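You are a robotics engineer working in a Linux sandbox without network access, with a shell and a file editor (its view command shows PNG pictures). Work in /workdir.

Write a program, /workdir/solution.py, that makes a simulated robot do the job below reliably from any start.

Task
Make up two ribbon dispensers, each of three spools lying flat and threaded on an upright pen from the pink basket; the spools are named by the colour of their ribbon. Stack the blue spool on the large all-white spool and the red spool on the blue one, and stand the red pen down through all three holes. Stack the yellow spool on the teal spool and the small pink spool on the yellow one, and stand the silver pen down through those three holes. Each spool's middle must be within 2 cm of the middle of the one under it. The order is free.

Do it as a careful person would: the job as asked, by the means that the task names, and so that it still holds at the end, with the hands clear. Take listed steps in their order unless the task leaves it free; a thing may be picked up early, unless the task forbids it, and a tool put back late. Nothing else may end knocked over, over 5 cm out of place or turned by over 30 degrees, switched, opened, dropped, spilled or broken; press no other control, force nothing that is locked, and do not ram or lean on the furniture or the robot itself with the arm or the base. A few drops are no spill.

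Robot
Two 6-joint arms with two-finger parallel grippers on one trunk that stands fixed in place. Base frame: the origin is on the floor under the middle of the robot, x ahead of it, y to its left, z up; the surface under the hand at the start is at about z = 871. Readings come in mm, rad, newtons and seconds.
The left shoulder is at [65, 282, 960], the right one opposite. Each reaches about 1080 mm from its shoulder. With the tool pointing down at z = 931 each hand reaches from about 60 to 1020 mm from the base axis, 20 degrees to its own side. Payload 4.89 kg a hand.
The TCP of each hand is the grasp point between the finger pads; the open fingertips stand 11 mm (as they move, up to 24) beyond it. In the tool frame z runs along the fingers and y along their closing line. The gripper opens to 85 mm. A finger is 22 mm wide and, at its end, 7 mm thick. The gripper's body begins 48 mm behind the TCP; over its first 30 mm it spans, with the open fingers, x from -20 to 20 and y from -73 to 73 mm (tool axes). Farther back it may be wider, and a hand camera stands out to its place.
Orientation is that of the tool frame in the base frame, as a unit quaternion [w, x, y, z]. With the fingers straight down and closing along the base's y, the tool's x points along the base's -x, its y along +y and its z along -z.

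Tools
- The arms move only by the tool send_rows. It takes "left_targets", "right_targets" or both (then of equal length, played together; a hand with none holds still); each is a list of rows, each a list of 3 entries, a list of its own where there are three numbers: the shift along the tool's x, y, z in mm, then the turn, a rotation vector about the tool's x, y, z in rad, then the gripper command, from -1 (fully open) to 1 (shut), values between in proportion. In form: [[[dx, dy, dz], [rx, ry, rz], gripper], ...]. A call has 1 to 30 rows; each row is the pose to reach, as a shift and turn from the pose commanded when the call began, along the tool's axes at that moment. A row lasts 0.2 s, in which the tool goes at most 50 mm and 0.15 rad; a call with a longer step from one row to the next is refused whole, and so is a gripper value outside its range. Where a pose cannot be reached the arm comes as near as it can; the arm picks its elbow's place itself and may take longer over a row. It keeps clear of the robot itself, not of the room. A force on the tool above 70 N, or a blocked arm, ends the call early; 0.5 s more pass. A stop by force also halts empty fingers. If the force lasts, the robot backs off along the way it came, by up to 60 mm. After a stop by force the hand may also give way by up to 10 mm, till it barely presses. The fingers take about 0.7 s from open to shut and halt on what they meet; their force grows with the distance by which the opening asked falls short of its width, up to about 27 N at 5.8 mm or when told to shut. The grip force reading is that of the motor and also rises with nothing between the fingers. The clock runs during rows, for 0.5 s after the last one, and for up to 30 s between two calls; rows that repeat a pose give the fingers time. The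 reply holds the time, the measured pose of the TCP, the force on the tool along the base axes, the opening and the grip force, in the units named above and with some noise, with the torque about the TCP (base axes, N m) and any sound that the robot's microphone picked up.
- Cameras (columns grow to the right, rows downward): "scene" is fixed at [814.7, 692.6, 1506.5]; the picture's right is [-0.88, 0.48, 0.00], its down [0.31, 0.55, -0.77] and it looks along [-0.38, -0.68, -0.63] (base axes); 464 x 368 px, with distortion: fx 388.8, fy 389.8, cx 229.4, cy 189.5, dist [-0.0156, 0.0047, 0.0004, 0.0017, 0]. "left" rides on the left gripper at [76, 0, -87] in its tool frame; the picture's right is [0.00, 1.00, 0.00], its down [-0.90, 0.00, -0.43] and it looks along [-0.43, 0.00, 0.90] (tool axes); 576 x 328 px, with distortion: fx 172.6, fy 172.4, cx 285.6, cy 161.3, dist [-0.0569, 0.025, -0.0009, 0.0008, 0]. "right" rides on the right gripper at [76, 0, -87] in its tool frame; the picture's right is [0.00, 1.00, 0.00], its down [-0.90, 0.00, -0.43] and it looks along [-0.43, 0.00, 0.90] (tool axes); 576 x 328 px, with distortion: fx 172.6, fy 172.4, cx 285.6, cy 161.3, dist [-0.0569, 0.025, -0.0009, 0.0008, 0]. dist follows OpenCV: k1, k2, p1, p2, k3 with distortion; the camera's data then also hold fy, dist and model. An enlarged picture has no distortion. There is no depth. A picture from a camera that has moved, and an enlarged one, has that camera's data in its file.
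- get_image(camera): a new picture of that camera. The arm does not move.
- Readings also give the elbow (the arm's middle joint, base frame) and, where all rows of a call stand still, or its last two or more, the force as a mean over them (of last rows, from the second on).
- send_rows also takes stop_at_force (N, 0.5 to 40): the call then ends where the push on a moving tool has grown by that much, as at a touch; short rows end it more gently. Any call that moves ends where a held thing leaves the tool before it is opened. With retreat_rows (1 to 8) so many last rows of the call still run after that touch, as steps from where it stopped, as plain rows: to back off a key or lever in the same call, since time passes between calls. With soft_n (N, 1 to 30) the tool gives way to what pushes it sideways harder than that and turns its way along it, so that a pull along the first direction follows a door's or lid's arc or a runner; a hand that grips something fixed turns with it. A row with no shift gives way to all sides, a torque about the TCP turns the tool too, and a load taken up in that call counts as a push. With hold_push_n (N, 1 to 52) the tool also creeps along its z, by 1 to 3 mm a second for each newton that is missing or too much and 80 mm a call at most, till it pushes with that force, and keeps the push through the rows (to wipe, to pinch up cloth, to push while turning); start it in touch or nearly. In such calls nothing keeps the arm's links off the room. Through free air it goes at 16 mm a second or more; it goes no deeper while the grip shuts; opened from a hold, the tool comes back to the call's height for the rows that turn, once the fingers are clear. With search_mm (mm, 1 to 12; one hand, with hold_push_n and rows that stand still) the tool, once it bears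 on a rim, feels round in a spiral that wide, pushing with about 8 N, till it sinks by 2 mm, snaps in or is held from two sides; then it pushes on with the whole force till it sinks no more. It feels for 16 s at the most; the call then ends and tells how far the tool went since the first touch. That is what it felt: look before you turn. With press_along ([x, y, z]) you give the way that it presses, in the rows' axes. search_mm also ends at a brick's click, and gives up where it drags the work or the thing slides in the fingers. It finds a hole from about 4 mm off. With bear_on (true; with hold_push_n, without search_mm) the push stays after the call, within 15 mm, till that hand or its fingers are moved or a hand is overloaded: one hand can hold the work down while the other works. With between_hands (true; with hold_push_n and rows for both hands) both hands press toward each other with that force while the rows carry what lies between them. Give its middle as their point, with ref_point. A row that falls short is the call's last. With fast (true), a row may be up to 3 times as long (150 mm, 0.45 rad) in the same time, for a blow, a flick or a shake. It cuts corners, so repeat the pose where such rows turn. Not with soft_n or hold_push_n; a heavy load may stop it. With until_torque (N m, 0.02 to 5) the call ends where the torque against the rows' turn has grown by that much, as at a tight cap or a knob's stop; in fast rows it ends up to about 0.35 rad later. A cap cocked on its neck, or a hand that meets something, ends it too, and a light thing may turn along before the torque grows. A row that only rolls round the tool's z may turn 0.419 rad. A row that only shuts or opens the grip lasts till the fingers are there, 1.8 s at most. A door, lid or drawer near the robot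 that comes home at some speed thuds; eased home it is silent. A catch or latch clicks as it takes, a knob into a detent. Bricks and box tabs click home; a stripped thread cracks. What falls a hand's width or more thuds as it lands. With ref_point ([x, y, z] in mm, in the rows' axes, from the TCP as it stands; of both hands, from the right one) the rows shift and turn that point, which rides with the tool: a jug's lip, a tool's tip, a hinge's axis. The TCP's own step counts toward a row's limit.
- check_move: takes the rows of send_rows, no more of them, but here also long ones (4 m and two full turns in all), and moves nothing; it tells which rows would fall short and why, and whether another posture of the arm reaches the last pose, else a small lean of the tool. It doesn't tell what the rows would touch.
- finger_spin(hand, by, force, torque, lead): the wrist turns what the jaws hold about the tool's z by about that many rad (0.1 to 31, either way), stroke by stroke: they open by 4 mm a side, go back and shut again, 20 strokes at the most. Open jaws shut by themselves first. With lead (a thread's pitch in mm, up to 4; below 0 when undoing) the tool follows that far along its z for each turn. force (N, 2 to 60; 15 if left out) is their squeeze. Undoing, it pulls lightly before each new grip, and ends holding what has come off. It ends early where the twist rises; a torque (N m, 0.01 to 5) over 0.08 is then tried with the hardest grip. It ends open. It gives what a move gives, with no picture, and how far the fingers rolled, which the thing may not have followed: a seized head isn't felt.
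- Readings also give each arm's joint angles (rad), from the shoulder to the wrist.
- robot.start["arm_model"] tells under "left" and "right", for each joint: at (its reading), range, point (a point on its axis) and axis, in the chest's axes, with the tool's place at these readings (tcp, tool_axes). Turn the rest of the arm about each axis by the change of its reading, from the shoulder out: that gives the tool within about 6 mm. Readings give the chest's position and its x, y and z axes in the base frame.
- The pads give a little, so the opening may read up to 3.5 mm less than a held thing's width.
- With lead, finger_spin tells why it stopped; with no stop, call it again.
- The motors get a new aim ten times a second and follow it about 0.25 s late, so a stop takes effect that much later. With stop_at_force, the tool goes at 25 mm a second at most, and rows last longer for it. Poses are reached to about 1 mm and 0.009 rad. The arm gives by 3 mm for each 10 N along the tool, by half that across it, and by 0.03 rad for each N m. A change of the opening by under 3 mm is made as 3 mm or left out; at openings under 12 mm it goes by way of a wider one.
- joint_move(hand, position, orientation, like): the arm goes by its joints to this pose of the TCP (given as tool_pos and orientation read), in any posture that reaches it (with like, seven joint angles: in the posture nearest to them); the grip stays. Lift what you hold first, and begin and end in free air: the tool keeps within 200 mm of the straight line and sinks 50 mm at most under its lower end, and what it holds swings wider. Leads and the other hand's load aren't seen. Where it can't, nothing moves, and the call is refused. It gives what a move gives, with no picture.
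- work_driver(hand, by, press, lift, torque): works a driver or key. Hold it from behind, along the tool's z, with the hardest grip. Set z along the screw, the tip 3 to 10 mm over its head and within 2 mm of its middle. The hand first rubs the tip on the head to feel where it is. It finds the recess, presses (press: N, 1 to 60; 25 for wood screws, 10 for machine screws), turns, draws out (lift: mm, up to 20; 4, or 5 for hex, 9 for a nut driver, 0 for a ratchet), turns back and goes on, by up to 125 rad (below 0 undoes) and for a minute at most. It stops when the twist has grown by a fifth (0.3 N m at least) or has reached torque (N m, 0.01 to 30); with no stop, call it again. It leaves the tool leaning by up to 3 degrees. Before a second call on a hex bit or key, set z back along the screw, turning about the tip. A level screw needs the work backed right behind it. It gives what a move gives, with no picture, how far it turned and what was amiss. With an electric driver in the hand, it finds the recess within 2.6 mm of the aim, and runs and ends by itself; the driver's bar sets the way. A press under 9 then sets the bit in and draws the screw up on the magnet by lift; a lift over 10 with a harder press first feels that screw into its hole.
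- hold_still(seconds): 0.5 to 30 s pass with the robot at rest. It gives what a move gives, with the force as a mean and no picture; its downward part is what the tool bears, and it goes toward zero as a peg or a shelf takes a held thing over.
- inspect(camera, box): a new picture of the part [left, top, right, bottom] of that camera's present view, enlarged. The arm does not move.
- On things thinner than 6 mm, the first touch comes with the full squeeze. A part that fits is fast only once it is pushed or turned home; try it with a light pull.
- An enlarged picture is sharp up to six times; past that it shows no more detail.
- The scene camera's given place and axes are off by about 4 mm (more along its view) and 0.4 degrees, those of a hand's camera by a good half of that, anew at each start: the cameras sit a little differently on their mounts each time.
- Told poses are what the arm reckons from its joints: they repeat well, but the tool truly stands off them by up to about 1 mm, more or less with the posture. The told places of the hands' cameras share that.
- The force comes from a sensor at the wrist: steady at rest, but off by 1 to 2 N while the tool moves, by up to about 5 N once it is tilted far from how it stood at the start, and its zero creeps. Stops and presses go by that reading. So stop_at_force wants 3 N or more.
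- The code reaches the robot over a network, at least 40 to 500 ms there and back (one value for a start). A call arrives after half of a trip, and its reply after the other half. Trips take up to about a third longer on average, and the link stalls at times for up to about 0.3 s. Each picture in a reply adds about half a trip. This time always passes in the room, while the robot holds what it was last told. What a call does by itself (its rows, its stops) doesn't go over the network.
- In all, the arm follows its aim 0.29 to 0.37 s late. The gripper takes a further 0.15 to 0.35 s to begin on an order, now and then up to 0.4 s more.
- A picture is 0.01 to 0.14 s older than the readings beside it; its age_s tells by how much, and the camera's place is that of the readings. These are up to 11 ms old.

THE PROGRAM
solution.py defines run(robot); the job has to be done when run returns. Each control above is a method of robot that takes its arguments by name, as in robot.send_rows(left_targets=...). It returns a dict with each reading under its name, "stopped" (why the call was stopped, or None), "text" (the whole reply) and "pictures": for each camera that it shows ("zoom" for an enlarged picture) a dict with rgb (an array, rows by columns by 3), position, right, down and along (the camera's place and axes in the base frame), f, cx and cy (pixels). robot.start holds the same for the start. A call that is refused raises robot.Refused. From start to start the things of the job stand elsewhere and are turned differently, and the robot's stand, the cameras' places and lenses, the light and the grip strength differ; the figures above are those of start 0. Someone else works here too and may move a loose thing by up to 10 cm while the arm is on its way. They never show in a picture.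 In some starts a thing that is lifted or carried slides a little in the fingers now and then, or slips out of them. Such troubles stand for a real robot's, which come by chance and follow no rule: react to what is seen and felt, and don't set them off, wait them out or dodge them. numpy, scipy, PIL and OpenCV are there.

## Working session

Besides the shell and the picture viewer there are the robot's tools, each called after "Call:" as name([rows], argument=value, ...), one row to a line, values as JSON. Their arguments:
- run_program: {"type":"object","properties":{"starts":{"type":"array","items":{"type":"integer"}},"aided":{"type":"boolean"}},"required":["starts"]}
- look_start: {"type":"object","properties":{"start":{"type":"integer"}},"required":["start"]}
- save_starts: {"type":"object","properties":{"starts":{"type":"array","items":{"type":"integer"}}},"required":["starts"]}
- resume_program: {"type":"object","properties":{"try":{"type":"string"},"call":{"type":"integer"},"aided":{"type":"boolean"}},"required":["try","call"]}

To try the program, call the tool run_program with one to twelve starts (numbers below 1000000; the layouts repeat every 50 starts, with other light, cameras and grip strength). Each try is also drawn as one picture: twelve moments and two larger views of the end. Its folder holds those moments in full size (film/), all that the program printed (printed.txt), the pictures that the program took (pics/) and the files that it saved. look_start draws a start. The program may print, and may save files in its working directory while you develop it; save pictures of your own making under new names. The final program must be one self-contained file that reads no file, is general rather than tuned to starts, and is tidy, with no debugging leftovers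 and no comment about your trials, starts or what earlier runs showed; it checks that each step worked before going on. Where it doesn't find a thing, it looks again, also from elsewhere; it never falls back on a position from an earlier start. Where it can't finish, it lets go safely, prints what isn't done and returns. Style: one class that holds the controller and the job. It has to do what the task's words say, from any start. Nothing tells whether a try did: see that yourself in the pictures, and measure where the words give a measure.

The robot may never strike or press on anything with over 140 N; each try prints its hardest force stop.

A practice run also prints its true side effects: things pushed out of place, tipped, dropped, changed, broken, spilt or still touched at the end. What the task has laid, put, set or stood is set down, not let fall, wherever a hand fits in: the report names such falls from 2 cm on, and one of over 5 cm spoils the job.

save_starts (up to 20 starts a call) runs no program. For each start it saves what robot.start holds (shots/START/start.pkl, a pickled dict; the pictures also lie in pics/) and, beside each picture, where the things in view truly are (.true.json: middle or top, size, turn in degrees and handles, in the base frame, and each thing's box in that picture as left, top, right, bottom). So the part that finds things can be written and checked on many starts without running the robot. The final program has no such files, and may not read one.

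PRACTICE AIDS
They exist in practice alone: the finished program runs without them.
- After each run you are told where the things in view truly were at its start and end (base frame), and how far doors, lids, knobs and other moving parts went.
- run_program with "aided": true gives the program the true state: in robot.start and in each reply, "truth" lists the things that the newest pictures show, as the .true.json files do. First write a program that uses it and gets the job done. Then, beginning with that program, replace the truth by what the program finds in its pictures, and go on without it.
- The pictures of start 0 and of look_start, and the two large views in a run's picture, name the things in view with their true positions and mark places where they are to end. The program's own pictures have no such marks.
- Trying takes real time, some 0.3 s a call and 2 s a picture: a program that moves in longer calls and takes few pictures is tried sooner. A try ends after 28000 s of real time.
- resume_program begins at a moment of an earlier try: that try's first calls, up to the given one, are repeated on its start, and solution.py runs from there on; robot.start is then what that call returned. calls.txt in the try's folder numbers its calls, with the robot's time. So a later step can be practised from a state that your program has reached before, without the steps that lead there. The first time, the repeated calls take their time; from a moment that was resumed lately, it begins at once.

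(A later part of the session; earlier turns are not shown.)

View /workdir/tmp/v.png

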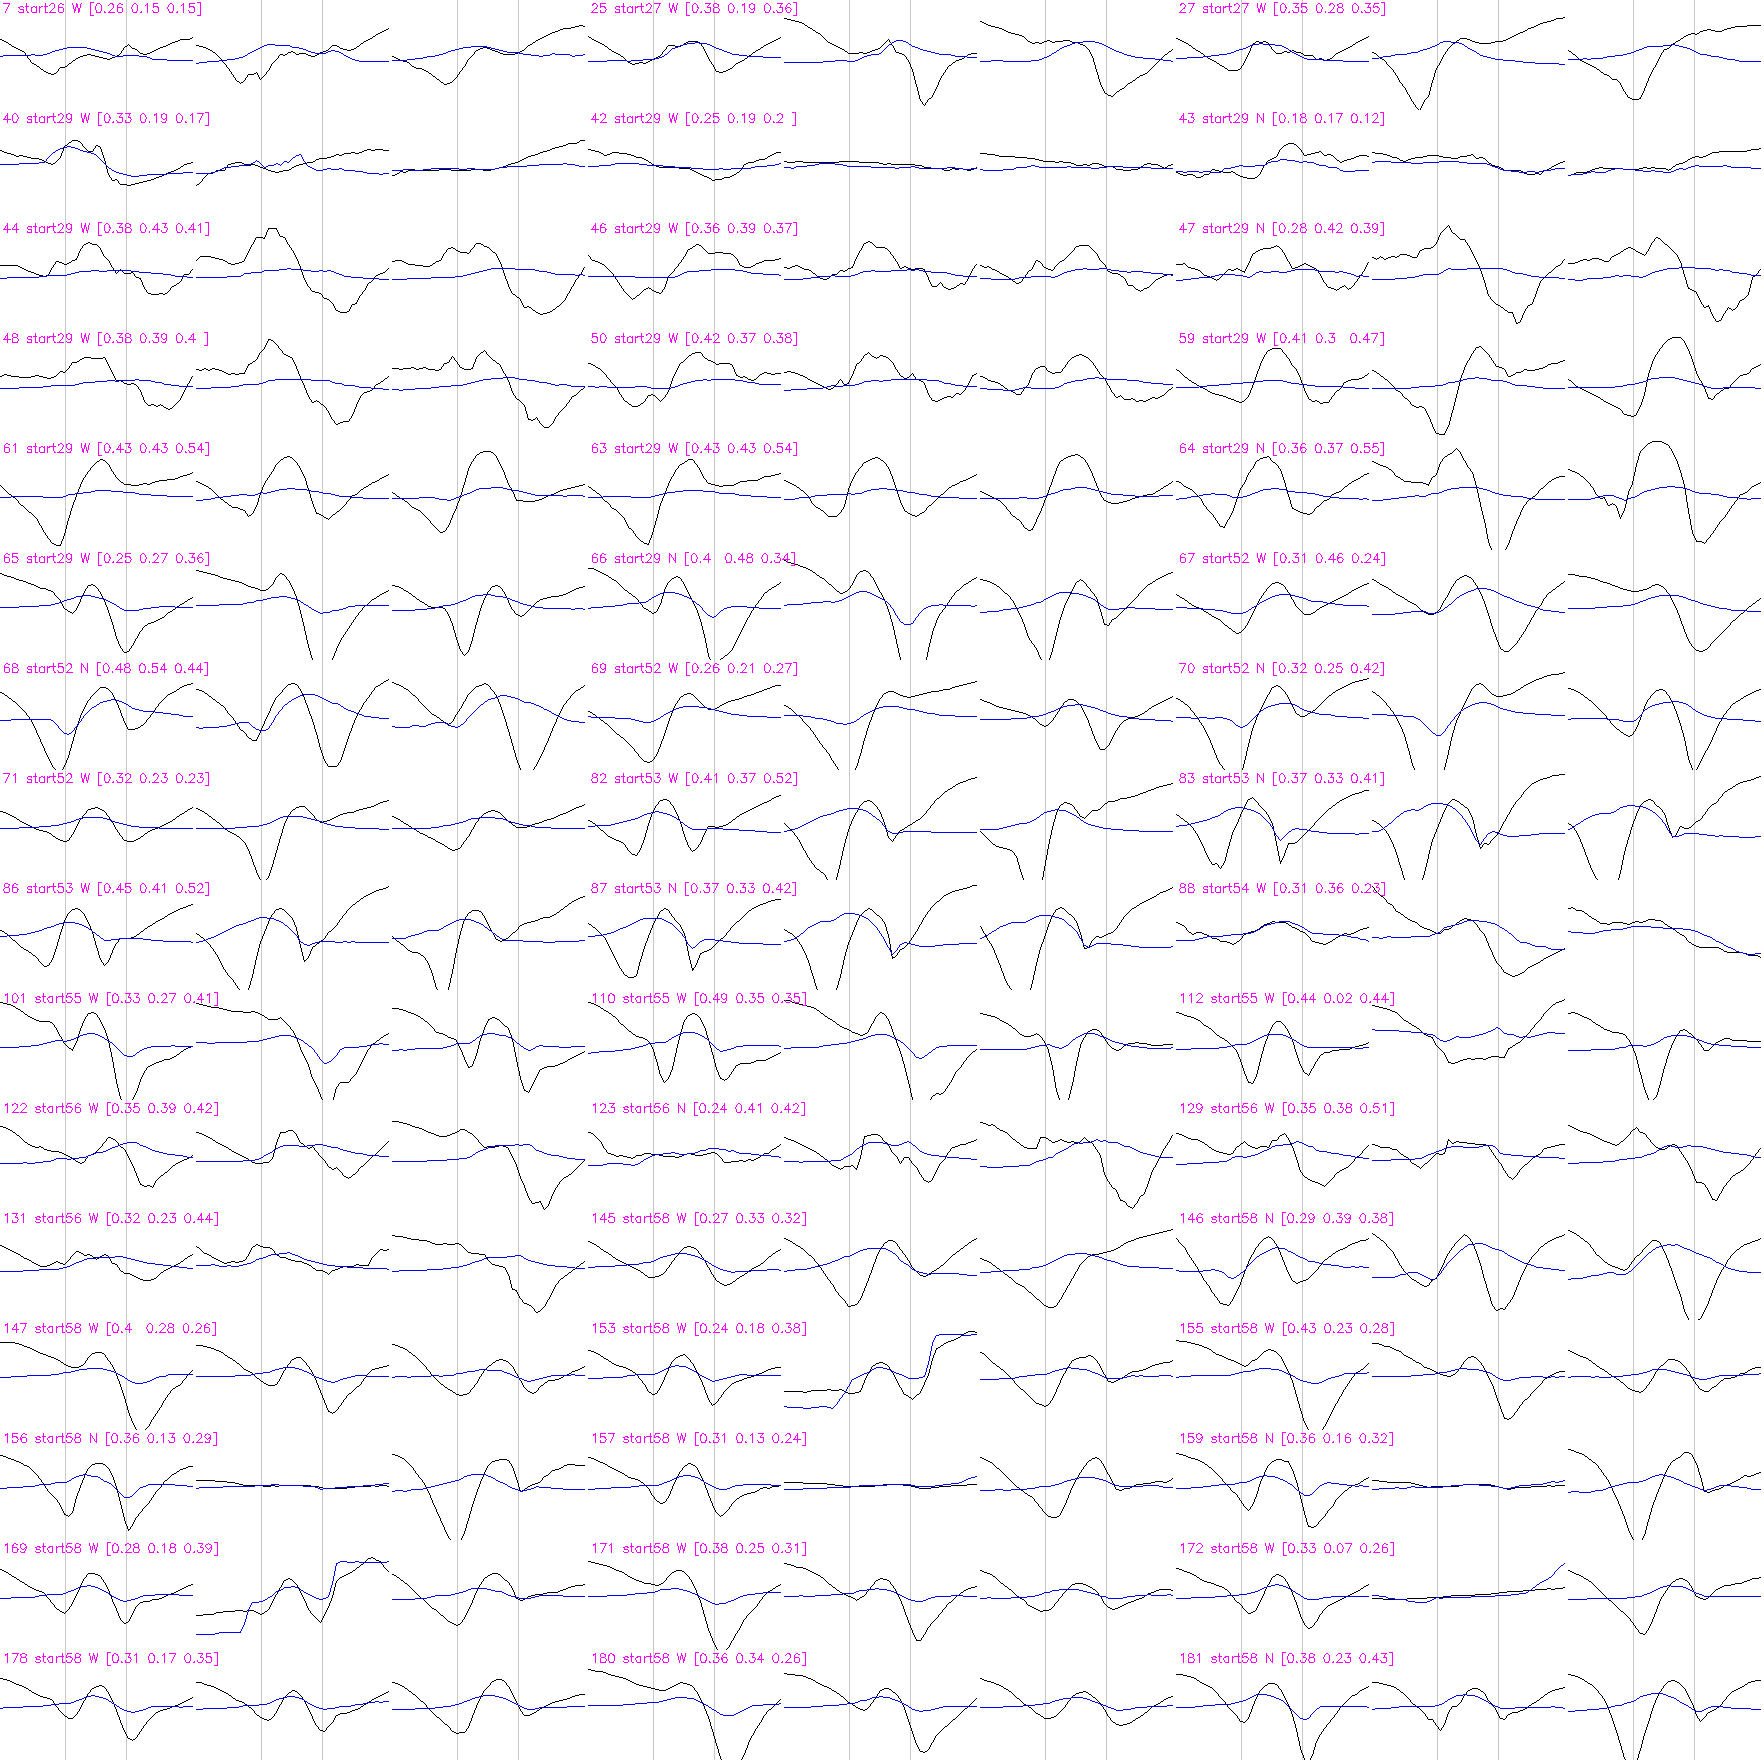

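```bash
cd /workdir; ls; ls dev tmp; wc -l dev/main.py; sed -n 1,420p dev/main.py
```

```text
dev
pics
runs
shots
solution.py
start0
tmp
dev:
aided.py
base.py
clear.py
clear2.py
clear3.py
clear4.py
data.py
dbg.py
e1.py
e2.py
e3.py
geo.py
h1.py
h2.py
kin.py
lg.sh
main.py
main_v1.py
mk.sh
off.py
opt1.py
opt2.py
opt3.py
opt4.py
opt5.py
pv.py
py
vis.py

tmp:
a.png
b.png
c1.py
d1.py
d2.py
g.py
g2.py
g3.py
g4.py
lying.pkl
m_left.png
m_right.png
m_scene.png
mont.py
mounts.pkl
mounts2.pkl
obs.pkl
r.txt
s.txt
s0.txt
s1.py
s1.txt
t.py
t1.py
tab.py
tab.txt
tab2.py
v.png
v1.py
v10.py
v2.py
v3.py
v4.py
v5.py
v6.py
v7.py
v8.py
v9.py
1223 dev/main.py
"""Make up two ribbon dispensers: three stacked spools each, with a pen stood through them.

The left hand stacks the spools and threads the pens. The right hand leans each pen out of its
corner of the basket towards the left hand, and lends its camera for a side view of the held pen.
Lengths are in mm and angles in degrees; a pose is a TCP position with a rotation matrix.
"""
from itertools import permutations
from types import SimpleNamespace

import cv2
import numpy as np
from scipy.optimize import least_squares
from scipy.spatial.transform import Rotation

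LEFT, RIGHT = 'left', 'right'
X, Y, Z = np.eye(3)
TABLE = 871.0

# The things of the job: spools (diameter, height, colour of the face), pens (length), basket.
SPOOLS = {'teal': (72, 45, 'white'), 'yellow': (62, 20, 'yellow'), 'pink': (48, 24, 'white'),
          'white': (76, 50, 'white'), 'blue': (84, 20, 'blue'), 'red': (84, 14, 'red')}
PENS = {'silver pen': 170, 'red pen': 150}
DISPENSERS = {'silver pen': ('teal', 'yellow', 'pink'), 'red pen': ('white', 'blue', 'red')}
PEN_RADIUS = 3.8
PEN_STUB = 24  # what stands out of the left hand's grip
BASKET_FLOOR, BASKET_WAIST, BASKET_RIM = TABLE + 3, TABLE + 31, TABLE + 57
BASKET_CELLS = np.array([[x, y, 0] for x in (-17.5, 17.5) for y in (-34, 0, 34)])

# Colours as ranges of log(red / green) and log(green / blue), and a least log brightness.
COLOURS = {'white': (-0.1, 0.26, -0.05, 0.42, 3.9), 'yellow': (-0.1, 0.42, 0.55, 2, 3.4),
           'red': (0.45, 2, -0.15, 0.48, 3.4), 'blue': (-0.6, 0, -0.8, -0.09, 3.4),
           'basket': (0.15, 0.6, -0.05, 0.32, 3.4), 'red pen': (0.52, 2, -0.2, 0.45, 3.5),
           'silver pen': (-0.15, 0.2, -0.15, 0.3, 3.9)}

# The robot: where a hand's camera sits in the tool frame, and where the arms are mounted.
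EYE = np.array([75.7, 0, -86.7])
EYE_AXES = np.array([[0, 1, 0], [-0.902, 0, -0.432], [-0.432, 0, 0.902]])
EYE_PITCH = 25.6
ARM_BASE = {LEFT: np.array([60, 420, 960.0]), RIGHT: np.array([60, -420, 960.0])}
REST = {LEFT: np.array([480, 400, 1180.0]), RIGHT: np.array([410, -285, 1230.0])}
LEFT_APPROACH = -50  # the heading on which the left hand comes to the basket


def unit(v):
    return np.asarray(v, float) / np.linalg.norm(v)


def turn(axis, angle):
    return Rotation.from_rotvec(np.asarray(axis) * np.radians(angle)).as_matrix()


def angle_between(a, b):
    return np.degrees(np.arctan2(np.linalg.norm(np.cross(a, b)), a @ b))


def swing(a, b):
    """The least rotation that takes direction a to direction b."""
    axis = np.cross(a, b)
    return turn(axis / (np.linalg.norm(axis) + 1e-12), angle_between(a, b))


def frame(a, b):
    """The right-handed axes whose first is a and whose second leans towards b."""
    third = unit(np.cross(a, b))
    return np.column_stack([a, np.cross(third, a), third])


def heading(v):
    return np.degrees(np.arctan2(v[1], v[0]))


def leaning(tilt, towards):
    """The upward direction that is tilted towards a heading."""
    return turn(Z, towards) @ turn(Y, tilt) @ Z


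def down(yaw=0.0, tilt=0.0):
    """The tool pointing down and tilted towards the heading yaw, with its camera behind it."""
    return turn(Z, yaw) @ turn(Y, -tilt) @ np.diag([-1.0, 1, -1])


def apart(a, b):
    """The level distance between points."""
    return np.linalg.norm((np.asarray(a) - b)[..., :2], axis=-1)


def at_height(p, z):
    return np.array([p[0], p[1], z])


def square(half, step):
    """A grid of points round the origin in the plane z = 0."""
    ticks = np.arange(-int(half / step), int(half / step) + 1) * float(step)
    x, y = np.meshgrid(ticks, ticks)
    return np.dstack([x, y, 0 * x])


def fingertip(width):
    """How far the fingertips stand beyond the TCP at an opening."""
    return np.sqrt(57.15 ** 2 - (width / 2 - 5.7) ** 2) - 32.4


def hand_outline(width):
    """Points on the fingers, the camera and the gripper's body, in the tool frame."""
    half, tip = width / 2, fingertip(width)
    profile = np.array([[11, half, tip], [11, half + 7, tip], [10, half + 14, tip - 6],
                        [10, half + 15, tip - 22], [19, half + 35, tip - 41], [19, 74, -70],
                        [39, 30, -102], [39, 30, -200]])
    edge = np.vstack([np.linspace(a, b, 6) for a, b in zip(profile, profile[1:])])
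    boxes = [[x, y, -84] for x in (-53, 65, 82, 100) for y in (-16, 0, 16)]
    return np.vstack([edge * [x, y, 1] for x in (-1, 0, 1) for y in (-1, 1)] + [boxes])


def arm_shape(hand, p, R):
    """The arm's stretch (815 mm at most) at a pose, and points along its wrist."""
    side = 1 if hand == RIGHT else -1
    wrist = p - 242 * R[:, 2] - ARM_BASE[hand]
    plane = heading(wrist) - side * np.degrees(np.arcsin(134 / np.hypot(*wrist[:2])))
    inward = side * turn(Z, plane) @ Y
    knuckle = wrist + side * 100 * unit(np.cross(inward, R[:, 2]))
    forearm_end = knuckle - 127 * inward
    points = np.vstack([np.linspace(wrist, knuckle, 5), np.linspace(knuckle, forearm_end, 6)])
    return np.linalg.norm(forearm_end), points + ARM_BASE[hand]


def reachable(hand, p, R):
    roll = heading(turn(Z, -90 - heading(p - ARM_BASE[hand])) @ R[:, 1])
    return arm_shape(hand, p, R)[0] < 800 and abs(roll) < 140


def carrying(hold, tip, up, pointing):
    """The pose that gives a held pen a place and a direction, with the fingers pointing as nearly
    as they can along pointing. A hold is the pen's tip and direction in the tool frame."""
    R = frame(up, pointing) @ frame(hold[1], Z).T
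    return tip - R @ hold[0], R


def upright(hold, yaw, tip):
    return carrying(hold, tip, Z, leaning(90, yaw))


def corner_hold(angle, along):
    """The hold on a lying pen: at an angle to the fingers, so far from its tip, and with their
    lowest corner just under it."""
    up = -turn(Y, angle) @ Z
    return [-11, 0, fingertip(9)] - 5 * frame(up, Z)[:, 1] - along * up, up


def coloured(pixels, name):
    a0, a1, b0, b1, least = COLOURS[name]
    a, b = pixels[..., 0] - pixels[..., 1], pixels[..., 1] - pixels[..., 2]
    return (a > a0) & (a < a1) & (b > b0) & (b < b1) & (pixels.max(-1) > least)


def edge_tensor(image):
    """The colour gradient as its two double-angle components and its energy."""
    gx, gy = cv2.Sobel(image, -1, 1, 0) / 8, cv2.Sobel(image, -1, 0, 1) / 8
    xx, yy = (gx * gx).sum(-1), (gy * gy).sum(-1)
    return xx - yy, 2 * (gx * gy).sum(-1), xx + yy


def correlate(image, kernel):
    return cv2.filter2D(image.astype(np.float32), -1, kernel.astype(np.float32),
                        borderType=cv2.BORDER_CONSTANT)


def project(view, points):
    q = (points - view.origin) @ view.axes.T
    depth = np.maximum(q[..., 2], 1e-3)
    x, y = q[..., 0] / depth, q[..., 1] / depth
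    if view.distortion is not None:
        k1, k2, p1, p2 = view.distortion[:4]
        r = x * x + y * y
        k = 1 + k1 * r + k2 * r * r
        x, y = (x * k + 2 * p1 * x * y + p2 * (r + 2 * x * x),
                y * k + 2 * p2 * x * y + p1 * (r + 2 * y * y))
    return np.clip(np.stack([x, y], -1) * view.focal + view.middle, -9999, 9999)


def sample(view, points):
    """The log colours at a 2-D array of points, and which of them lie in the picture."""
    uv = project(view, points).astype(np.float32)
    inside = ((uv > 1) & (uv < np.array(view.image.shape[1::-1]) - 2)).all(-1)
    return cv2.remap(view.image, uv, None, cv2.INTER_LINEAR,
                     borderMode=cv2.BORDER_REPLICATE), inside


class DispenserMaker:
    """The controller of the two arms, their cameras and the job."""

    def __init__(self, robot):
        self.robot = robot
        self.reading = robot.start
        self.lens = robot.start['pictures']
        self.aim = {hand: self.pose(hand) for hand in ARM_BASE}
        self.opening = {hand: 85.0 for hand in ARM_BASE}
        self.mount = {hand: np.zeros(6) for hand in ARM_BASE}  # each camera's shift and turn
        self.top = {}        # spool -> the middle of its upper face
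        self.normal = {}     # spool -> the normal of that face
        self.places = []     # where the spools lay at first: bare table once they are gone
        self.basket = None   # its middle and its heading
        self.standing = {}   # pen -> its foot, once it stands in its stack
        self.fallen = {}     # pen -> where it left the hand
        self.bad_grasps = []

    # ---------------------------------------------------------------- moving

    def pose(self, hand):
        w, x, y, z = self.reading[hand + '_orientation']
        return (np.array(self.reading[hand + '_tool_pos'], float),
                Rotation.from_quat([x, y, z, w]).as_matrix())

    def send(self, hand, poses, **limits):
        p0, R0 = self.aim[hand]
        command = float(np.clip(1 - self.opening[hand] / 42.5, -1, 1))
        rows = [[(R0.T @ (p - p0)).tolist(), Rotation.from_matrix(R0.T @ R).as_rotvec().tolist(),
                 command] for p, R in poses]
        self.reading = self.robot.send_rows(**{hand + '_targets': rows}, **limits)

    def move(self, hand, *poses, pace=40, touch=None):
        """Go through the poses, at pace mm a row; say whether the last one was reached."""
        p0, R0 = self.aim[hand]
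        path = []
        for p, R in poses:
            twist = Rotation.from_matrix(R0.T @ R)
            rows = 1 + int(max(np.linalg.norm(p - p0) / pace,
                               twist.magnitude() / min(0.14, pace / 200)))
            path += [(p0 + (p - p0) * part, R0 @ (twist ** part).as_matrix())
                     for part in np.arange(1, rows + 1) / rows]
            p0, R0 = p, R
        limits = {'stop_at_force': touch} if touch else {}
        if not touch:
            path += path[-1:] * 2
        for first in range(0, len(path), 30):
            part = path[first:first + 30]
            self.send(hand, part, **limits)
            (p, R), (goal, goal_R) = self.pose(hand), part[-1]
            if self.reading['stopped'] or np.linalg.norm(p - goal) > 8:
                self.aim[hand] = p, R
                return False
            half_way = (Rotation.from_matrix(goal_R.T @ R) ** 0.5).as_matrix()
            self.aim[hand] = (p + goal) / 2, goal_R @ half_way
        return True

    def must_move(self, hand, *poses, **options):
        if not self.move(hand, *poses, **options):
            raise RuntimeError(f'the {hand} hand was held up on its way')

    def shift(self, hand, by, **options):
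        p, R = self.aim[hand]
        return self.move(hand, (p + by, R), **options)

    def back_out(self, hand, by):
        self.shift(hand, -by * self.aim[hand][1][:, 2], pace=15)

    def feel_in(self, hand, p, R, way):
        """Go the last 30 mm to a pose along way; a touch just short of it counts as arrival."""
        if self.move(hand, (p - 30 * way, R), (p, R), touch=5):
            return True
        short = (p - self.aim[hand][0]) @ way
        self.shift(hand, -way)
        return short < 6

    def rise(self, hand):
        """Lift the hand clear of everything that stands among the spools."""
        tops = [top[2] for top in self.top.values()]
        tops += [TABLE + PENS[pen] for pen in self.standing]
        p, R = self.aim[hand]
        lowest = (hand_outline(self.opening[hand]) @ R[2]).min() + p[2]
        short = max(tops, default=TABLE + 100) + 50 - lowest
        if short > 3 and not self.shift(hand, short * Z):
            self.shift(hand, 30 * unit(at_height(ARM_BASE[hand] - p, 0)) + 20 * Z)

    def rest(self, hand):
        if np.linalg.norm(self.aim[hand][0] - REST[hand]) > 20:
            self.rise(hand)
            self.must_move(hand, (REST[hand], down()))

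    def grip(self, hand, opening):
        self.opening[hand] = opening
        self.send(hand, [self.aim[hand]])
        return self.width(hand)

    def width(self, hand):
        return self.reading[hand + '_grip_width']

    def holds(self, hand, width):
        """Whether the shut fingers have a thing of about this width between them."""
        return self.opening[hand] == 0 and 0.9 * width - 3 < self.width(hand) < width + 3

    def clearance(self, hand, p, R, width, beside=None):
        """The room between the arm and the spools and pens, but for the stack beside it."""
        if not reachable(hand, p, R):
            return -100
        things = [(foot + PENS[pen] * Z, 15) for pen, foot in self.standing.items()]
        for name, top in self.top.items():
            radius = SPOOLS[name][0] / 2
            if beside is None or apart(top, beside) > 20:
                things.append((top + radius * np.hypot(*self.normal[name][:2]) * Z, radius))
        room = 25
        for points, thick in ((hand_outline(width) @ R.T + p, 0), (arm_shape(hand, p, R)[1], 50)):
            for top, radius in things:
                gaps = np.maximum(apart(points, top) - radius, points[:, 2] - top[2])
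                room = min(room, gaps.min() - thick)
        return room

    def carry_height(self, a, b, radius):
        """The least height for the underside of a load that is carried from a to b."""
        way = np.linspace(a, b, 40)
        height = TABLE + 35
        things = [(foot + PENS[pen] * Z, 15) for pen, foot in self.standing.items()]
        things += [(top, SPOOLS[name][0] / 2) for name, top in self.top.items()]
        for top, size in things:
            gap = apart(way, top).min() - size - radius
            if gap < 75:
                height = max(height, top[2] + (12 if gap < 25 else -15))
        return height

    # ---------------------------------------------------------------- seeing

    def look(self, hand, at=None, half=None):
        """A view from the hand's camera; with at, enlarged on half mm to each side of it."""
        if at is None:
            picture = self.robot.get_image(camera=hand)['pictures'][hand]
        else:
            p, R = self.pose(hand)
            lens = self.lens[hand]
            x, y, depth = EYE_AXES @ (R.T @ (at - p) - EYE)
            middle = np.array([lens['cx'], lens['cy']]) + lens['f'] * np.array([x, y]) / depth
            size = np.array(lens['rgb'].shape[1::-1])
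            reach = lens['f'] * half / abs(depth)
            box = np.r_[np.clip(middle - reach, 0, size - 30), np.clip(middle + reach, 30, size)]
            picture = self.robot.inspect(camera=hand, box=box.astype(int).tolist())
            picture = picture['pictures']['zoom']
        axes = np.array([picture['right'], picture['down'], picture['along']], float)
        return SimpleNamespace(
            hand=hand, image=np.log(picture['rgb'].astype(np.float32) + 8), pen_maps={},
            origin=picture['position'] + self.mount[hand][:3] @ axes,
            axes=Rotation.from_rotvec(self.mount[hand][3:]).as_matrix() @ axes,
            focal=np.array([picture['f'], picture.get('fy') or picture['f']]),
            middle=np.array([picture['cx'], picture['cy']]) - 0.5, distortion=picture.get('dist'))

    def look_from(self, hand, at, towards, elevation, distance, half=None):
        """Go to where the camera sees a point from a direction, above the fingers, and look."""
        R = down(towards, 100 - elevation - EYE_PITCH)
        p = at + distance * leaning(90 - elevation, towards + 180) - R @ EYE
        while arm_shape(hand, p, R)[0] > 790:
            p = p + 10 * unit(at_height(ARM_BASE[hand] - p, 0))
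        self.rise(hand)
        self.must_move(hand, (p, R))
        return self.look(hand, at if half else None, half)

    @staticmethod
    def face_scores(view, name, grid, step):
        """For each point of a plane grid, how much it looks like the middle of the spool's face."""
        diameter, _, colour = SPOOLS[name]
        pixels, inside = sample(view, grid)
        cos2, sin2, energy = edge_tensor(cv2.GaussianBlur(pixels, (0, 0), 0.8))
        x, y, _ = square(diameter / 2 + 3 * step, step).transpose(2, 0, 1)
        r = np.hypot(x, y) + 1e-6

        def circle(radius, faint):
            ring = np.exp(-1.5 * ((r - radius) / step) ** 2)
            ring, weight = ring / ring.sum() / r ** 2, inside / (energy + faint ** 2)
            return np.clip(correlate(cos2 * weight, ring * (x * x - y * y))
                           + correlate(sin2 * weight, ring * 2 * x * y), 0, 1)

        band = (r > 0.15 * diameter + 2.5 * step) & (r < diameter / 2 - 2 * step)
        plain = inside & coloured(pixels, colour) & (energy < 0.04 ** 2)
        scores = (correlate(plain, band / band.sum()) * circle(0.15 * diameter, 0.05)
                  * (0.3 + 0.7 * circle(diameter / 2, 0.012)))
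        if colour == 'white':
            hole = r < 0.15 * diameter - 0.7 * step
            darker = correlate(pixels.max(-1), band / band.sum() - hole / hole.sum())
            scores *= np.clip(darker / 0.6, 0, 1)
        return scores

    @staticmethod
    def circle_edges(view, middle, normal, radius, window, least):
        """The rays to the strongest colour step near a circle, on each of 60 radii."""
        outward = np.array([leaning(90, a) for a in range(0, 360, 6)]) @ swing(Z, normal).T
        pixel = max(np.linalg.norm(middle - view.origin) / view.focal[0], 0.25)
        count = int(3 * window / pixel) + 5
        offsets = np.arange(-count, count + 1) * pixel / 3
        spokes = middle + outward[:, None] * (radius + offsets)[:, None]
        sideways = 0.7 * pixel * np.cross(outward, normal)[:, None]
        samples = [sample(view, spokes + k * sideways) for k in (-1, 0, 1)]
        colours = cv2.GaussianBlur(np.exp(sum(s[0] for s in samples) / 3), (9, 1), 1.5)
        steps = (colours[:, 6:] - colours[:, :-6]) / colours.mean(1, keepdims=True)
        steps = np.linalg.norm(steps, axis=-1)
        before, here, after, offsets = steps[:, :-2], steps[:, 1:-1], steps[:, 2:], offsets[4:-4]
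        peaks = here * ((here >= before) & (here > after))
        best = (np.minimum(peaks, 0.4 + 0.1 * peaks) * np.exp(-(offsets / window) ** 2)).argmax(1)
        spoke = np.flatnonzero(samples[1][1].all(1) & (peaks[np.arange(60), best] > least))
        a, b, c = (v[spoke, best[spoke]] for v in (before, here, after))
        radii = radius + offsets[best[spoke]] + (a - c) / (a - 2 * b + c) * pixel / 6
        return middle + outward[spoke] * radii[:, None] - view.origin

    def fit_face(self, view, name, middle, normal, tilt_free):
        """Fit the hole and the rim: the face's middle, its normal and the share of edge found."""
        radii = np.array([0.148, 0.496]) * SPOOLS[name][0]
        plane = swing(Z, normal)
        stiffness = np.array([0.01, 0.01, 0.01] + [0.03 if tilt_free else 100] * 2 + [0.5])

        def face(x):
            return middle + plane @ x[:3], plane @ unit([x[3] / 57, x[4] / 57, 1])

        def misses(x, rays):
            c, n = face(x)
            hits = [view.origin + r * ((c - view.origin) @ n / (r @ n))[:, None] for r in rays]
            return np.concatenate([np.linalg.norm(hit - c, axis=1) - radius
                                   for hit, radius in zip(hits, radii + [x[5], 0])])

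        x = np.zeros(6)
        for window in (3, 2, 1.5, 1):
            rays = [self.circle_edges(view, *face(x), radius, window, least)
                    for radius, least in zip(radii, (0.12, 0.035))]
            x = least_squares(lambda x: np.r_[misses(x, rays), x * stiffness], x,
                              loss='cauchy', f_scale=0.3, max_nfev=30).x
        allowed = max(0.5, 0.5 * np.linalg.norm(middle - view.origin) / view.focal[0])
```

```bash
cd /workdir; sed -n 420,820p dev/main.py
```

```text
        allowed = max(0.5, 0.5 * np.linalg.norm(middle - view.origin) / view.focal[0])
        return (*face(x), (np.abs(misses(x, rays)) < allowed).sum() / 120)

    def spot(self, view, name, near, reach, normal=Z, tilt_free=False, depth=9):
        """The middle and normal of a spool's face within reach of near, in that plane; or None."""
        step = 1.0 if reach < 30 else 1.5
        grid = square(reach + SPOOLS[name][0] / 2 + 5, step) @ swing(Z, normal).T + near
        scores = self.face_scores(view, name, grid, step)
        scores[np.linalg.norm(grid - near, axis=-1) > reach] = 0
        for _ in range(3):
            if scores.max() < 0.2:
                break
            guess = grid[np.unravel_index(scores.argmax(), scores.shape)]
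            middle, facing, share = self.fit_face(view, name, guess, normal, tilt_free)
            if share > 0.62 and abs((middle - near) @ normal) < depth:
                return middle, facing
            scores[np.linalg.norm(grid - guess, axis=-1) < 20] = 0
        return None

    def note_spool(self, view, name, middle, normal):
        """Keep a sighting; a level spool's height is that of what it lies on."""
        if angle_between(normal, Z) < 3:
            normal = Z
            levels = [TABLE] + [top[2] for other, top in self.top.items()
                                if other != name and apart(top, middle) < SPOOLS[other][0] / 2 + 8]
            level = min(levels, key=lambda z: abs(z + SPOOLS[name][1] - middle[2]))
            height = level + SPOOLS[name][1]
            if abs(height - middle[2]) < 9:
                ray = middle - view.origin
                middle = view.origin + ray * (height - view.origin[2]) / ray[2]
        old = self.top.get(name)
        if old is not None and abs(old[2] - middle[2]) < 3 and apart(old, middle) > 40:
            for other, top in self.top.items():
                if apart(top, old) < 20 and top[2] < old[2] - 5:
                    self.top[other] = top + middle - old
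        self.top[name], self.normal[name] = middle, normal

    def track(self, view, name, reach, tilt_free=False):
        """Look for a spool about where it was, and keep what is seen."""
        found = self.spot(view, name, self.top[name], reach, self.normal[name], tilt_free)
        if found:
            self.note_spool(view, name, *found)
        return bool(found)

    def covering(self, name):
        """The spools that lie on this one."""
        top = self.top[name]
        return [other for other, above in self.top.items()
                if apart(above, top) < SPOOLS[name][0] / 2 + 10 and above[2] > top[2] + 5]

    def locate(self, name, near):
        """Look for a spool from one place after another, on the table and on the other spools."""
        near = at_height(near, TABLE + SPOOLS[name][1])
        for towards, elevation, distance in ((0, 80, 250), (-80, 70, 300), (80, 70, 300),
                                             (-30, 55, 380), (40, 75, 420)):
            view = self.look_from(LEFT, near, towards, elevation, distance)
            options = [(near, 0.8 * distance)]
            options += [(top + SPOOLS[name][1] * Z, 60)
                        for other, top in self.top.items() if other != name]
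            for place, reach in options:
                found = self.spot(view, name, place, reach)
                if found:
                    view = self.look(LEFT, found[0], 70)
                    found = self.spot(view, name, found[0], 12, tilt_free=True, depth=15)
                    if found:
                        self.note_spool(view, name, *found)
                        return
                    break
        raise RuntimeError(f'the {name} spool was not found')

    def survey(self):
        """Find the spools, and learn from them how the two cameras sit on their mounts."""
        self.rest(RIGHT)
        middle = np.array([700, 200, TABLE + 20])
        view = self.look_from(LEFT, middle, 0, 68, 380)
        for name, (_, height, _) in SPOOLS.items():
            found = self.spot(view, name, at_height(middle, TABLE + height), 340, depth=12)
            if found:
                self.top[name], self.normal[name] = at_height(found[0], TABLE + height), Z
        for name in SPOOLS:
                self.locate(name, middle)
        middle = np.mean(list(self.top.values()), 0)
        views = [self.look_from(LEFT, middle, *way, 310, 175)
                 for way in ((-80, 75), (0, 55), (80, 75))]
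        self.rest(LEFT)
        middle = (2 * middle + min(self.top.values(), key=lambda top: top[1])) / 3
        views += [self.look_from(RIGHT, middle, *way, 300, 160)
                  for way in ((-15, 60), (40, 45), (95, 60))]
        self.rest(RIGHT)
        self.calibrate(views)
        self.places = [at_height(top, TABLE) for top in self.top.values()]

    def calibrate(self, views):
        """Adjust both mounts and the spools' places till all sightings agree."""
        names = list(self.top)
        tops = np.array([self.top[name] for name in names])
        sightings = []
        for view in views:
            for index, name in enumerate(names):
                found = self.spot(view, name, tops[index], 15, depth=12)
                if found:
                    sightings.append((view, index, view.axes @ (found[0] - view.origin)))
        spread = np.array([2.5] * 3 + [0.0045] * 3)

        def unpack(x):
            return ({LEFT: x[:6] * spread, RIGHT: x[6:12] * spread},
                    tops + np.c_[x[12:].reshape(-1, 2), np.zeros(len(tops))])

        def misses(x):
            mounts, places = unpack(x)
            turns = {hand: Rotation.from_rotvec(m[3:]).as_matrix() for hand, m in mounts.items()}
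            out = [x[:12], x[12:] / 30]
            for view, index, seen in sightings:
                expected = view.axes @ (places[index] - view.origin) - mounts[view.hand][:3]
                miss = turns[view.hand] @ expected - seen
                miss = 2 * miss - 1.8 * unit(seen) * (miss @ unit(seen))  # range counts for little
                out.append(miss / (1 + miss @ miss / 9) ** 0.4)
            return np.concatenate(out)

        self.mount, places = unpack(least_squares(misses, np.zeros(12 + 2 * len(tops))).x)
        self.top = dict(zip(names, places))

    @staticmethod
    def spot_basket(view, near, reach):
        """The score, middle and heading of the best match with the basket's grid of walls."""
        grid = square(reach + 70, 1.5) + at_height(near, BASKET_RIM - 2)
        pixels, inside = sample(view, grid)
        light = pixels.mean(-1)
        ridges = np.clip(10 * (light - cv2.GaussianBlur(light, (0, 0), 3)), -1, 1) * inside
        pink = coloured(pixels, 'basket') & inside
        matches = []
        for yaw in range(-90, 90, 3):
            x, y, _ = np.abs(square(66, 1.5) @ turn(Z, yaw)).transpose(2, 0, 1)
            box = (x < 35) & (y < 50)
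            walls = np.exp(-(np.min([x, abs(y - 17), abs(x - 36), abs(y - 51)], 0) / 1.8) ** 2)
            walls = (walls - walls[box].mean()) * box
            scores = (correlate(ridges, walls / np.abs(walls).sum())
                      * correlate(pink, box / box.sum()) ** 2)
            best = np.unravel_index(scores.argmax(), scores.shape)
            matches.append((scores[best], grid[best], yaw))
        return max(matches, key=lambda match: match[0])

    @staticmethod
    def bar_profiles(view, pen, a, b, blur, count, radius=PEN_RADIUS):
        """How much a pen shows at count points of each line a-b, and how long each line looks."""
        if pen not in view.pen_maps:
            image = cv2.GaussianBlur(view.image, (0, 0), 0.9)
            cos2, sin2, energy = edge_tensor(2 * image - image.mean(-1, keepdims=True))
            weight = 1 / (energy + 0.07 ** 2)
            view.pen_maps[pen] = np.dstack([cos2 * weight, sin2 * weight,
                                            coloured(view.image, pen)]).astype(np.float32)
        scale = [view.focal[0] / np.maximum((end - view.origin) @ view.axes[2], 20)[:, None, None]
                 for end in (a, b)]
        maps = cv2.GaussianBlur(view.pen_maps[pen], (0, 0), blur * np.median(scale))
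        start, end = project(view, a)[:, None], project(view, b)[:, None]
        length = np.linalg.norm(end - start, axis=-1, keepdims=True) + 1e-6
        across = (end - start)[..., ::-1] * [1, -1] / length
        part = np.linspace(0, 1, count)[:, None]
        part = part / scale[1] / (part / scale[1] + (1 - part) / scale[0])
        line = (start + (end - start) * part).astype(np.float32)
        side = (across * radius * (scale[0] + (scale[1] - scale[0]) * part)).astype(np.float32)

        def read(uv):
            return np.concatenate([cv2.remap(maps, uv[i:i + 30000], None, cv2.INTER_LINEAR)
                                   for i in range(0, len(uv), 30000)])

        cos2, sin2 = across[..., 0] ** 2 - across[..., 1] ** 2, 2 * across.prod(-1)
        one, other = (np.maximum(0, m[..., 0] * cos2 + m[..., 1] * sin2)
                      for m in (read(line + side), read(line - side)))
        colour = (read(line + 0.4 * side)[..., 2] + read(line - 0.4 * side)[..., 2]) / 2
        return (colour * (np.minimum(one, other) / 2 + (one + other) / 4),
                (length / radius / (scale[0] + scale[1]))[:, 0, 0])

    def bar_scores(self, views, pen, a, b, blur=0.4, count=24):
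        """How well each line a-b shows a pen in all the views; end-on views count for little."""
        total = weights = 0
        for view in views:
            profiles, slender = self.bar_profiles(view, pen, a, b, blur, count)
            weight = np.clip(slender / 6, 0.1, 1)
            total, weights = total + weight * np.log(profiles.mean(1) + 0.02), weights + weight
        return np.exp(total / weights)

    def best_bar(self, views, pen, a, b):
        """Refine the best few of the lines a-b; give the winner's score and ends."""
        scores = self.bar_scores(views, pen, a, b, 1.0, 10)
        ends = []
        for _ in range(10):
            best = scores.argmax()
            ends.append([a[best], b[best]])
            scores[(np.linalg.norm(a - a[best], axis=1) < 5)
                   & (np.linalg.norm(b - b[best], axis=1) < 7)] = 0
        ends = np.array(ends)
        along = np.array([unit(end - start) for start, end in ends])[:, None, None]
        random = np.random.default_rng(0)
        for spread, blur in ((2, 0.8), (1.2, 0.6), (0.8, 0.4), (0.5, 0.4), (0.3, 0.4), (0.15, 0.4)):
            jitter = random.normal(0, spread, (len(ends), 200, 2, 3))
            jitter[:, 0] = 0
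            lines = ends[:, None] + jitter - along * (jitter * along).sum(-1, keepdims=True)
            scores = self.bar_scores(views, pen, lines[:, :, 0].reshape(-1, 3),
                                     lines[:, :, 1].reshape(-1, 3), blur).reshape(len(ends), -1)
            ends = lines[np.arange(len(ends)), scores.argmax(1)]
        return (scores.max(), *ends[scores.max(1).argmax()])

    def bar_near(self, views, pen, a, b, play_a, play_b):
        """The best line whose ends lie within so much of a and b."""
        across = swing(Z, unit(b - a)).T
        starts = (square(play_a, 2.5) @ across).reshape(-1, 1, 3) + a
        ends = (square(play_b, 2.5) @ across).reshape(1, -1, 3) + b
        return self.best_bar(views, pen, (starts + 0 * ends).reshape(-1, 3),
                             (ends + 0 * starts).reshape(-1, 3))

    def sideways_error(self, hand, pen, a, b):
        """How far the pen a-b lies off along the hand's closing line; None if it isn't seen."""
        view = self.look(hand, (a + b) / 2, 60)
        shifts = np.arange(-8, 8.1, 0.25)[:, None] * self.aim[hand][1][:, 1]
        scores = self.bar_scores([view], pen, a + shifts, b + shifts, 0.6)
        return shifts[scores.argmax()] if scores.max() > 0.25 else None

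    # ---------------------------------------------------------------- spools

    def lies_on(self, name, base, play=3.0):
        gap = self.top[name] - self.top[base]
        return (np.hypot(*gap[:2]) < play and abs(gap[2] - SPOOLS[name][1]) < 4
                and angle_between(self.normal[name], Z) < 4)

    @staticmethod
    def spool_grasp(name, top, normal, yaw, tilt):
        """The pose that holds a spool by its sides, the fingertips just above its underside."""
        diameter, height, _ = SPOOLS[name]
        R = swing(Z, normal) @ down(yaw, tilt)
        depth = min(height - 2.5, 16) - 11 * np.sin(np.radians(abs(tilt)))
        return top - depth * normal - fingertip(diameter) * R[:, 2], R

    def best_yaw(self, name, top, normal, tilt, prefer):
        """The room that the hand has at a spool at its best yaw, and that yaw."""
        width = min(SPOOLS[name][0] + 16, 92)
        options = []
        for yaw in range(-110, 101, 10):
            p, R = self.spool_grasp(name, top, normal, yaw, tilt)
            room = min(self.clearance(LEFT, p + rise * Z, R, width, top) for rise in (0, 60))
            room = min(room, 10 * ((hand_outline(width) @ R[2]).min() + p[2] - TABLE - 1))
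            room -= sum(15 for place, bad in self.bad_grasps
                        if apart(place, top) < 15 and abs((yaw - bad + 90) % 180 - 90) < 25)
            options.append((min(room, 14) - 0.02 * abs(yaw - prefer), yaw))
        return max(options)

    def plan_transfer(self, name, goal):
        """The tool's tilt, and its yaws at the spool and at the goal for its face."""
        plans = []
        for tilt in (0, 14, 28):
            room, yaw = self.best_yaw(name, self.top[name], self.normal[name], tilt, -10)
            room_there, yaw_there = self.best_yaw(name, goal, Z, tilt, yaw)
            plans.append((min(room, room_there) - 0.3 * tilt, tilt, yaw, yaw_there))
        room, *plan = max(plans)
        if room < -50:
            raise RuntimeError(f'the {name} spool or its place is out of reach')
        return plan

    def pick_spool(self, name, goal):
        """Take hold of a spool; give the yaw for its goal, or None if it isn't held."""
        diameter, height, _ = SPOOLS[name]
        before = dict(self.top)
        tilt, yaw, goal_yaw = self.plan_transfer(name, goal)
        normal = self.normal[name]
        p, R = self.spool_grasp(name, self.top[name], normal, yaw, tilt)
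        self.rise(LEFT)
        self.opening[LEFT] = min(diameter + 16, 85)
        ceiling = max(self.aim[LEFT][0][2], p[2] + 90)
        over = at_height(p, min(ceiling, 1030 + 90 * bool(self.standing)))
        self.must_move(LEFT, (over, R))
        view = self.look(LEFT)
        for other in SPOOLS:
            if not self.covering(other):
                self.track(view, other, 125)
        if max(apart(before[other], self.top[other]) for other in SPOOLS) > 6:
            return None
        if not self.move(LEFT, (p + 45 * normal, R), touch=8):
            return None
        if not self.track(self.look(LEFT, self.top[name], 60), name, 12, tilt_free=True):
            self.locate(name, self.top[name])
            return None
        top, normal = self.top[name], self.normal[name]
        p, R = self.spool_grasp(name, top, normal, yaw, tilt)
        if diameter < 80:
            way = [(p + 22 * normal, R), (p, R)]
        else:
            way = self.hook_in(p, R, top, normal)
        if not (self.move(LEFT, way[0], touch=8) and self.move(LEFT, *way[1:], pace=6, touch=5)):
            self.bad_grasps.append((top, yaw))
            self.shift(LEFT, 40 * normal, pace=15)
            return None
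        self.grip(LEFT, 0)
        if not self.holds(LEFT, diameter):
            self.bad_grasps.append((top, yaw))
            self.let_go(name)
            return None
        return goal_yaw

    @staticmethod
    def hook_in(p, R, top, normal):
        """The way onto a spool as wide as the opening: one finger first, which nudges the spool
        along till the other one has room."""
        side = R[:, 1]
        finger = np.array([0, 42.6, fingertip(85)])
        rolled = R @ turn(X, 8)
        corner = p + R @ finger - 11 * abs(R[:, 0] @ normal) * normal
        raised = ((top - corner) @ normal - 10) * normal
        tip = p + R @ finger + raised + 2.6 * side
        return [(tip + 16 * normal - rolled @ finger, rolled), (tip - rolled @ finger, rolled),
                (tip - 4 * side - rolled @ finger, rolled), (p + raised - 2.8 * side, R),
                (p - 2.8 * side, R)]

    def let_go(self, name):
        self.grip(LEFT, min(SPOOLS[name][0] + 16, 85))
        self.shift(LEFT, 50 * Z, pace=12)

    def put_spool(self, name, base, goal, yaw):
        """Carry the held spool to its goal, which follows base if there is one, and set it down.
        Say whether it got there."""
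        diameter, height, _ = SPOOLS[name]
        source = self.top.pop(name)
        p, R = self.aim[LEFT]
        face = R.T @ (source - p - R[:, 1] * ((source - p) @ R[:, 1]))
        facing = R.T @ self.normal[name]
        wanted = down(yaw, np.degrees(np.arctan2(-facing[0], -facing[2])))

        def pose_for(top):
            level = swing(wanted @ facing, Z) @ wanted
            return top - level @ face, level

        try:
            sides = [goal - (diameter / 2 + 45) * turn(Z, a) @ unit(at_height(wanted[:, 0], 0))
                     for a in (0, -45, 45, -90, 90)]
            pause = min(sides, key=lambda side: apart(side, source) + 1000 * (
                not reachable(LEFT, *pose_for(side + 40 * Z))))
            high = height + max(self.carry_height(source, pause, diameter / 2),
                                self.carry_height(pause, goal, diameter / 2))
            if not self.move(LEFT, (p + max(high - source[2], 5) * Z, R),
                             pose_for(at_height(pause, high)), pace=25):
                return False
            p, R = self.pose(LEFT)
            view = self.look(LEFT, (p + R @ face + goal) / 2, 115)
            held = self.spot(view, name, p + R @ face, 12, R @ facing, tilt_free=True, depth=14)
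            if held:
                face, facing = R.T @ (held[0] - p), R.T @ held[1]
            if base:
                if not (self.track(view, base, 12) or self.track(self.look(LEFT), base, 130)):
                    return False
                if apart(self.top[base], goal) > 15:
                    return False
                goal = self.top[base] + height * Z
            if not self.move(LEFT, pose_for(at_height(goal, high)), pace=20):
                return False
            if not self.move(LEFT, pose_for(goal + 6 * Z), pace=10, touch=5):
                return False
            return self.set_down(-12) and self.holds(LEFT, diameter)
        finally:
            p, R = self.aim[LEFT]
            self.top[name], self.normal[name] = p + R @ face, R @ facing

    def set_down(self, by):
        """Lower the left hand by up to so much; say whether its load came to rest."""
        return not self.shift(LEFT, by * Z, touch=4)

    def transfer(self, name, base=None, place=None):
        """Move a spool onto another one or onto a bare place, and see where it has ended."""
        diameter, height, _ = SPOOLS[name]
        goal = (self.top[base] if base else place) + height * Z
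        yaw = self.pick_spool(name, goal)
        if yaw is None:
            return
        source = self.top[name]
        home_yaw = heading(self.aim[LEFT][1][:, 1]) - 90
        arrived = self.put_spool(name, base, goal, yaw)
        if not arrived and self.holds(LEFT, diameter):
            self.put_spool(name, None, source, (home_yaw + 180) % 360 - 180)
        self.let_go(name)
        self.normal[name] = Z
        if not self.track(self.look(LEFT, self.top[name], 75), name, 15, tilt_free=True):
            self.locate(name, self.top[name])
        if base and not arrived and not self.covering(base):
            self.locate(base, self.top[base])

    def bare_place(self, name):
        """Of the places where spools lay, the one with the most room for this spool."""
        return max(self.places, key=lambda place: min(
            apart(place, top) - SPOOLS[other][0] / 2
            for other, top in self.top.items() if other != name))

    def stack(self, name, base):
        """See to it that a spool lies squarely on another."""
        for attempt in range(8):
            if self.lies_on(name, base, 3 + 0.4 * attempt):
                return
            in_the_way = [other for other in self.covering(name) + self.covering(base)
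                          if other != name]
            if in_the_way:
                other = max(in_the_way, key=lambda spool: self.top[spool][2])
                self.transfer(other, place=self.bare_place(other))
            else:
```

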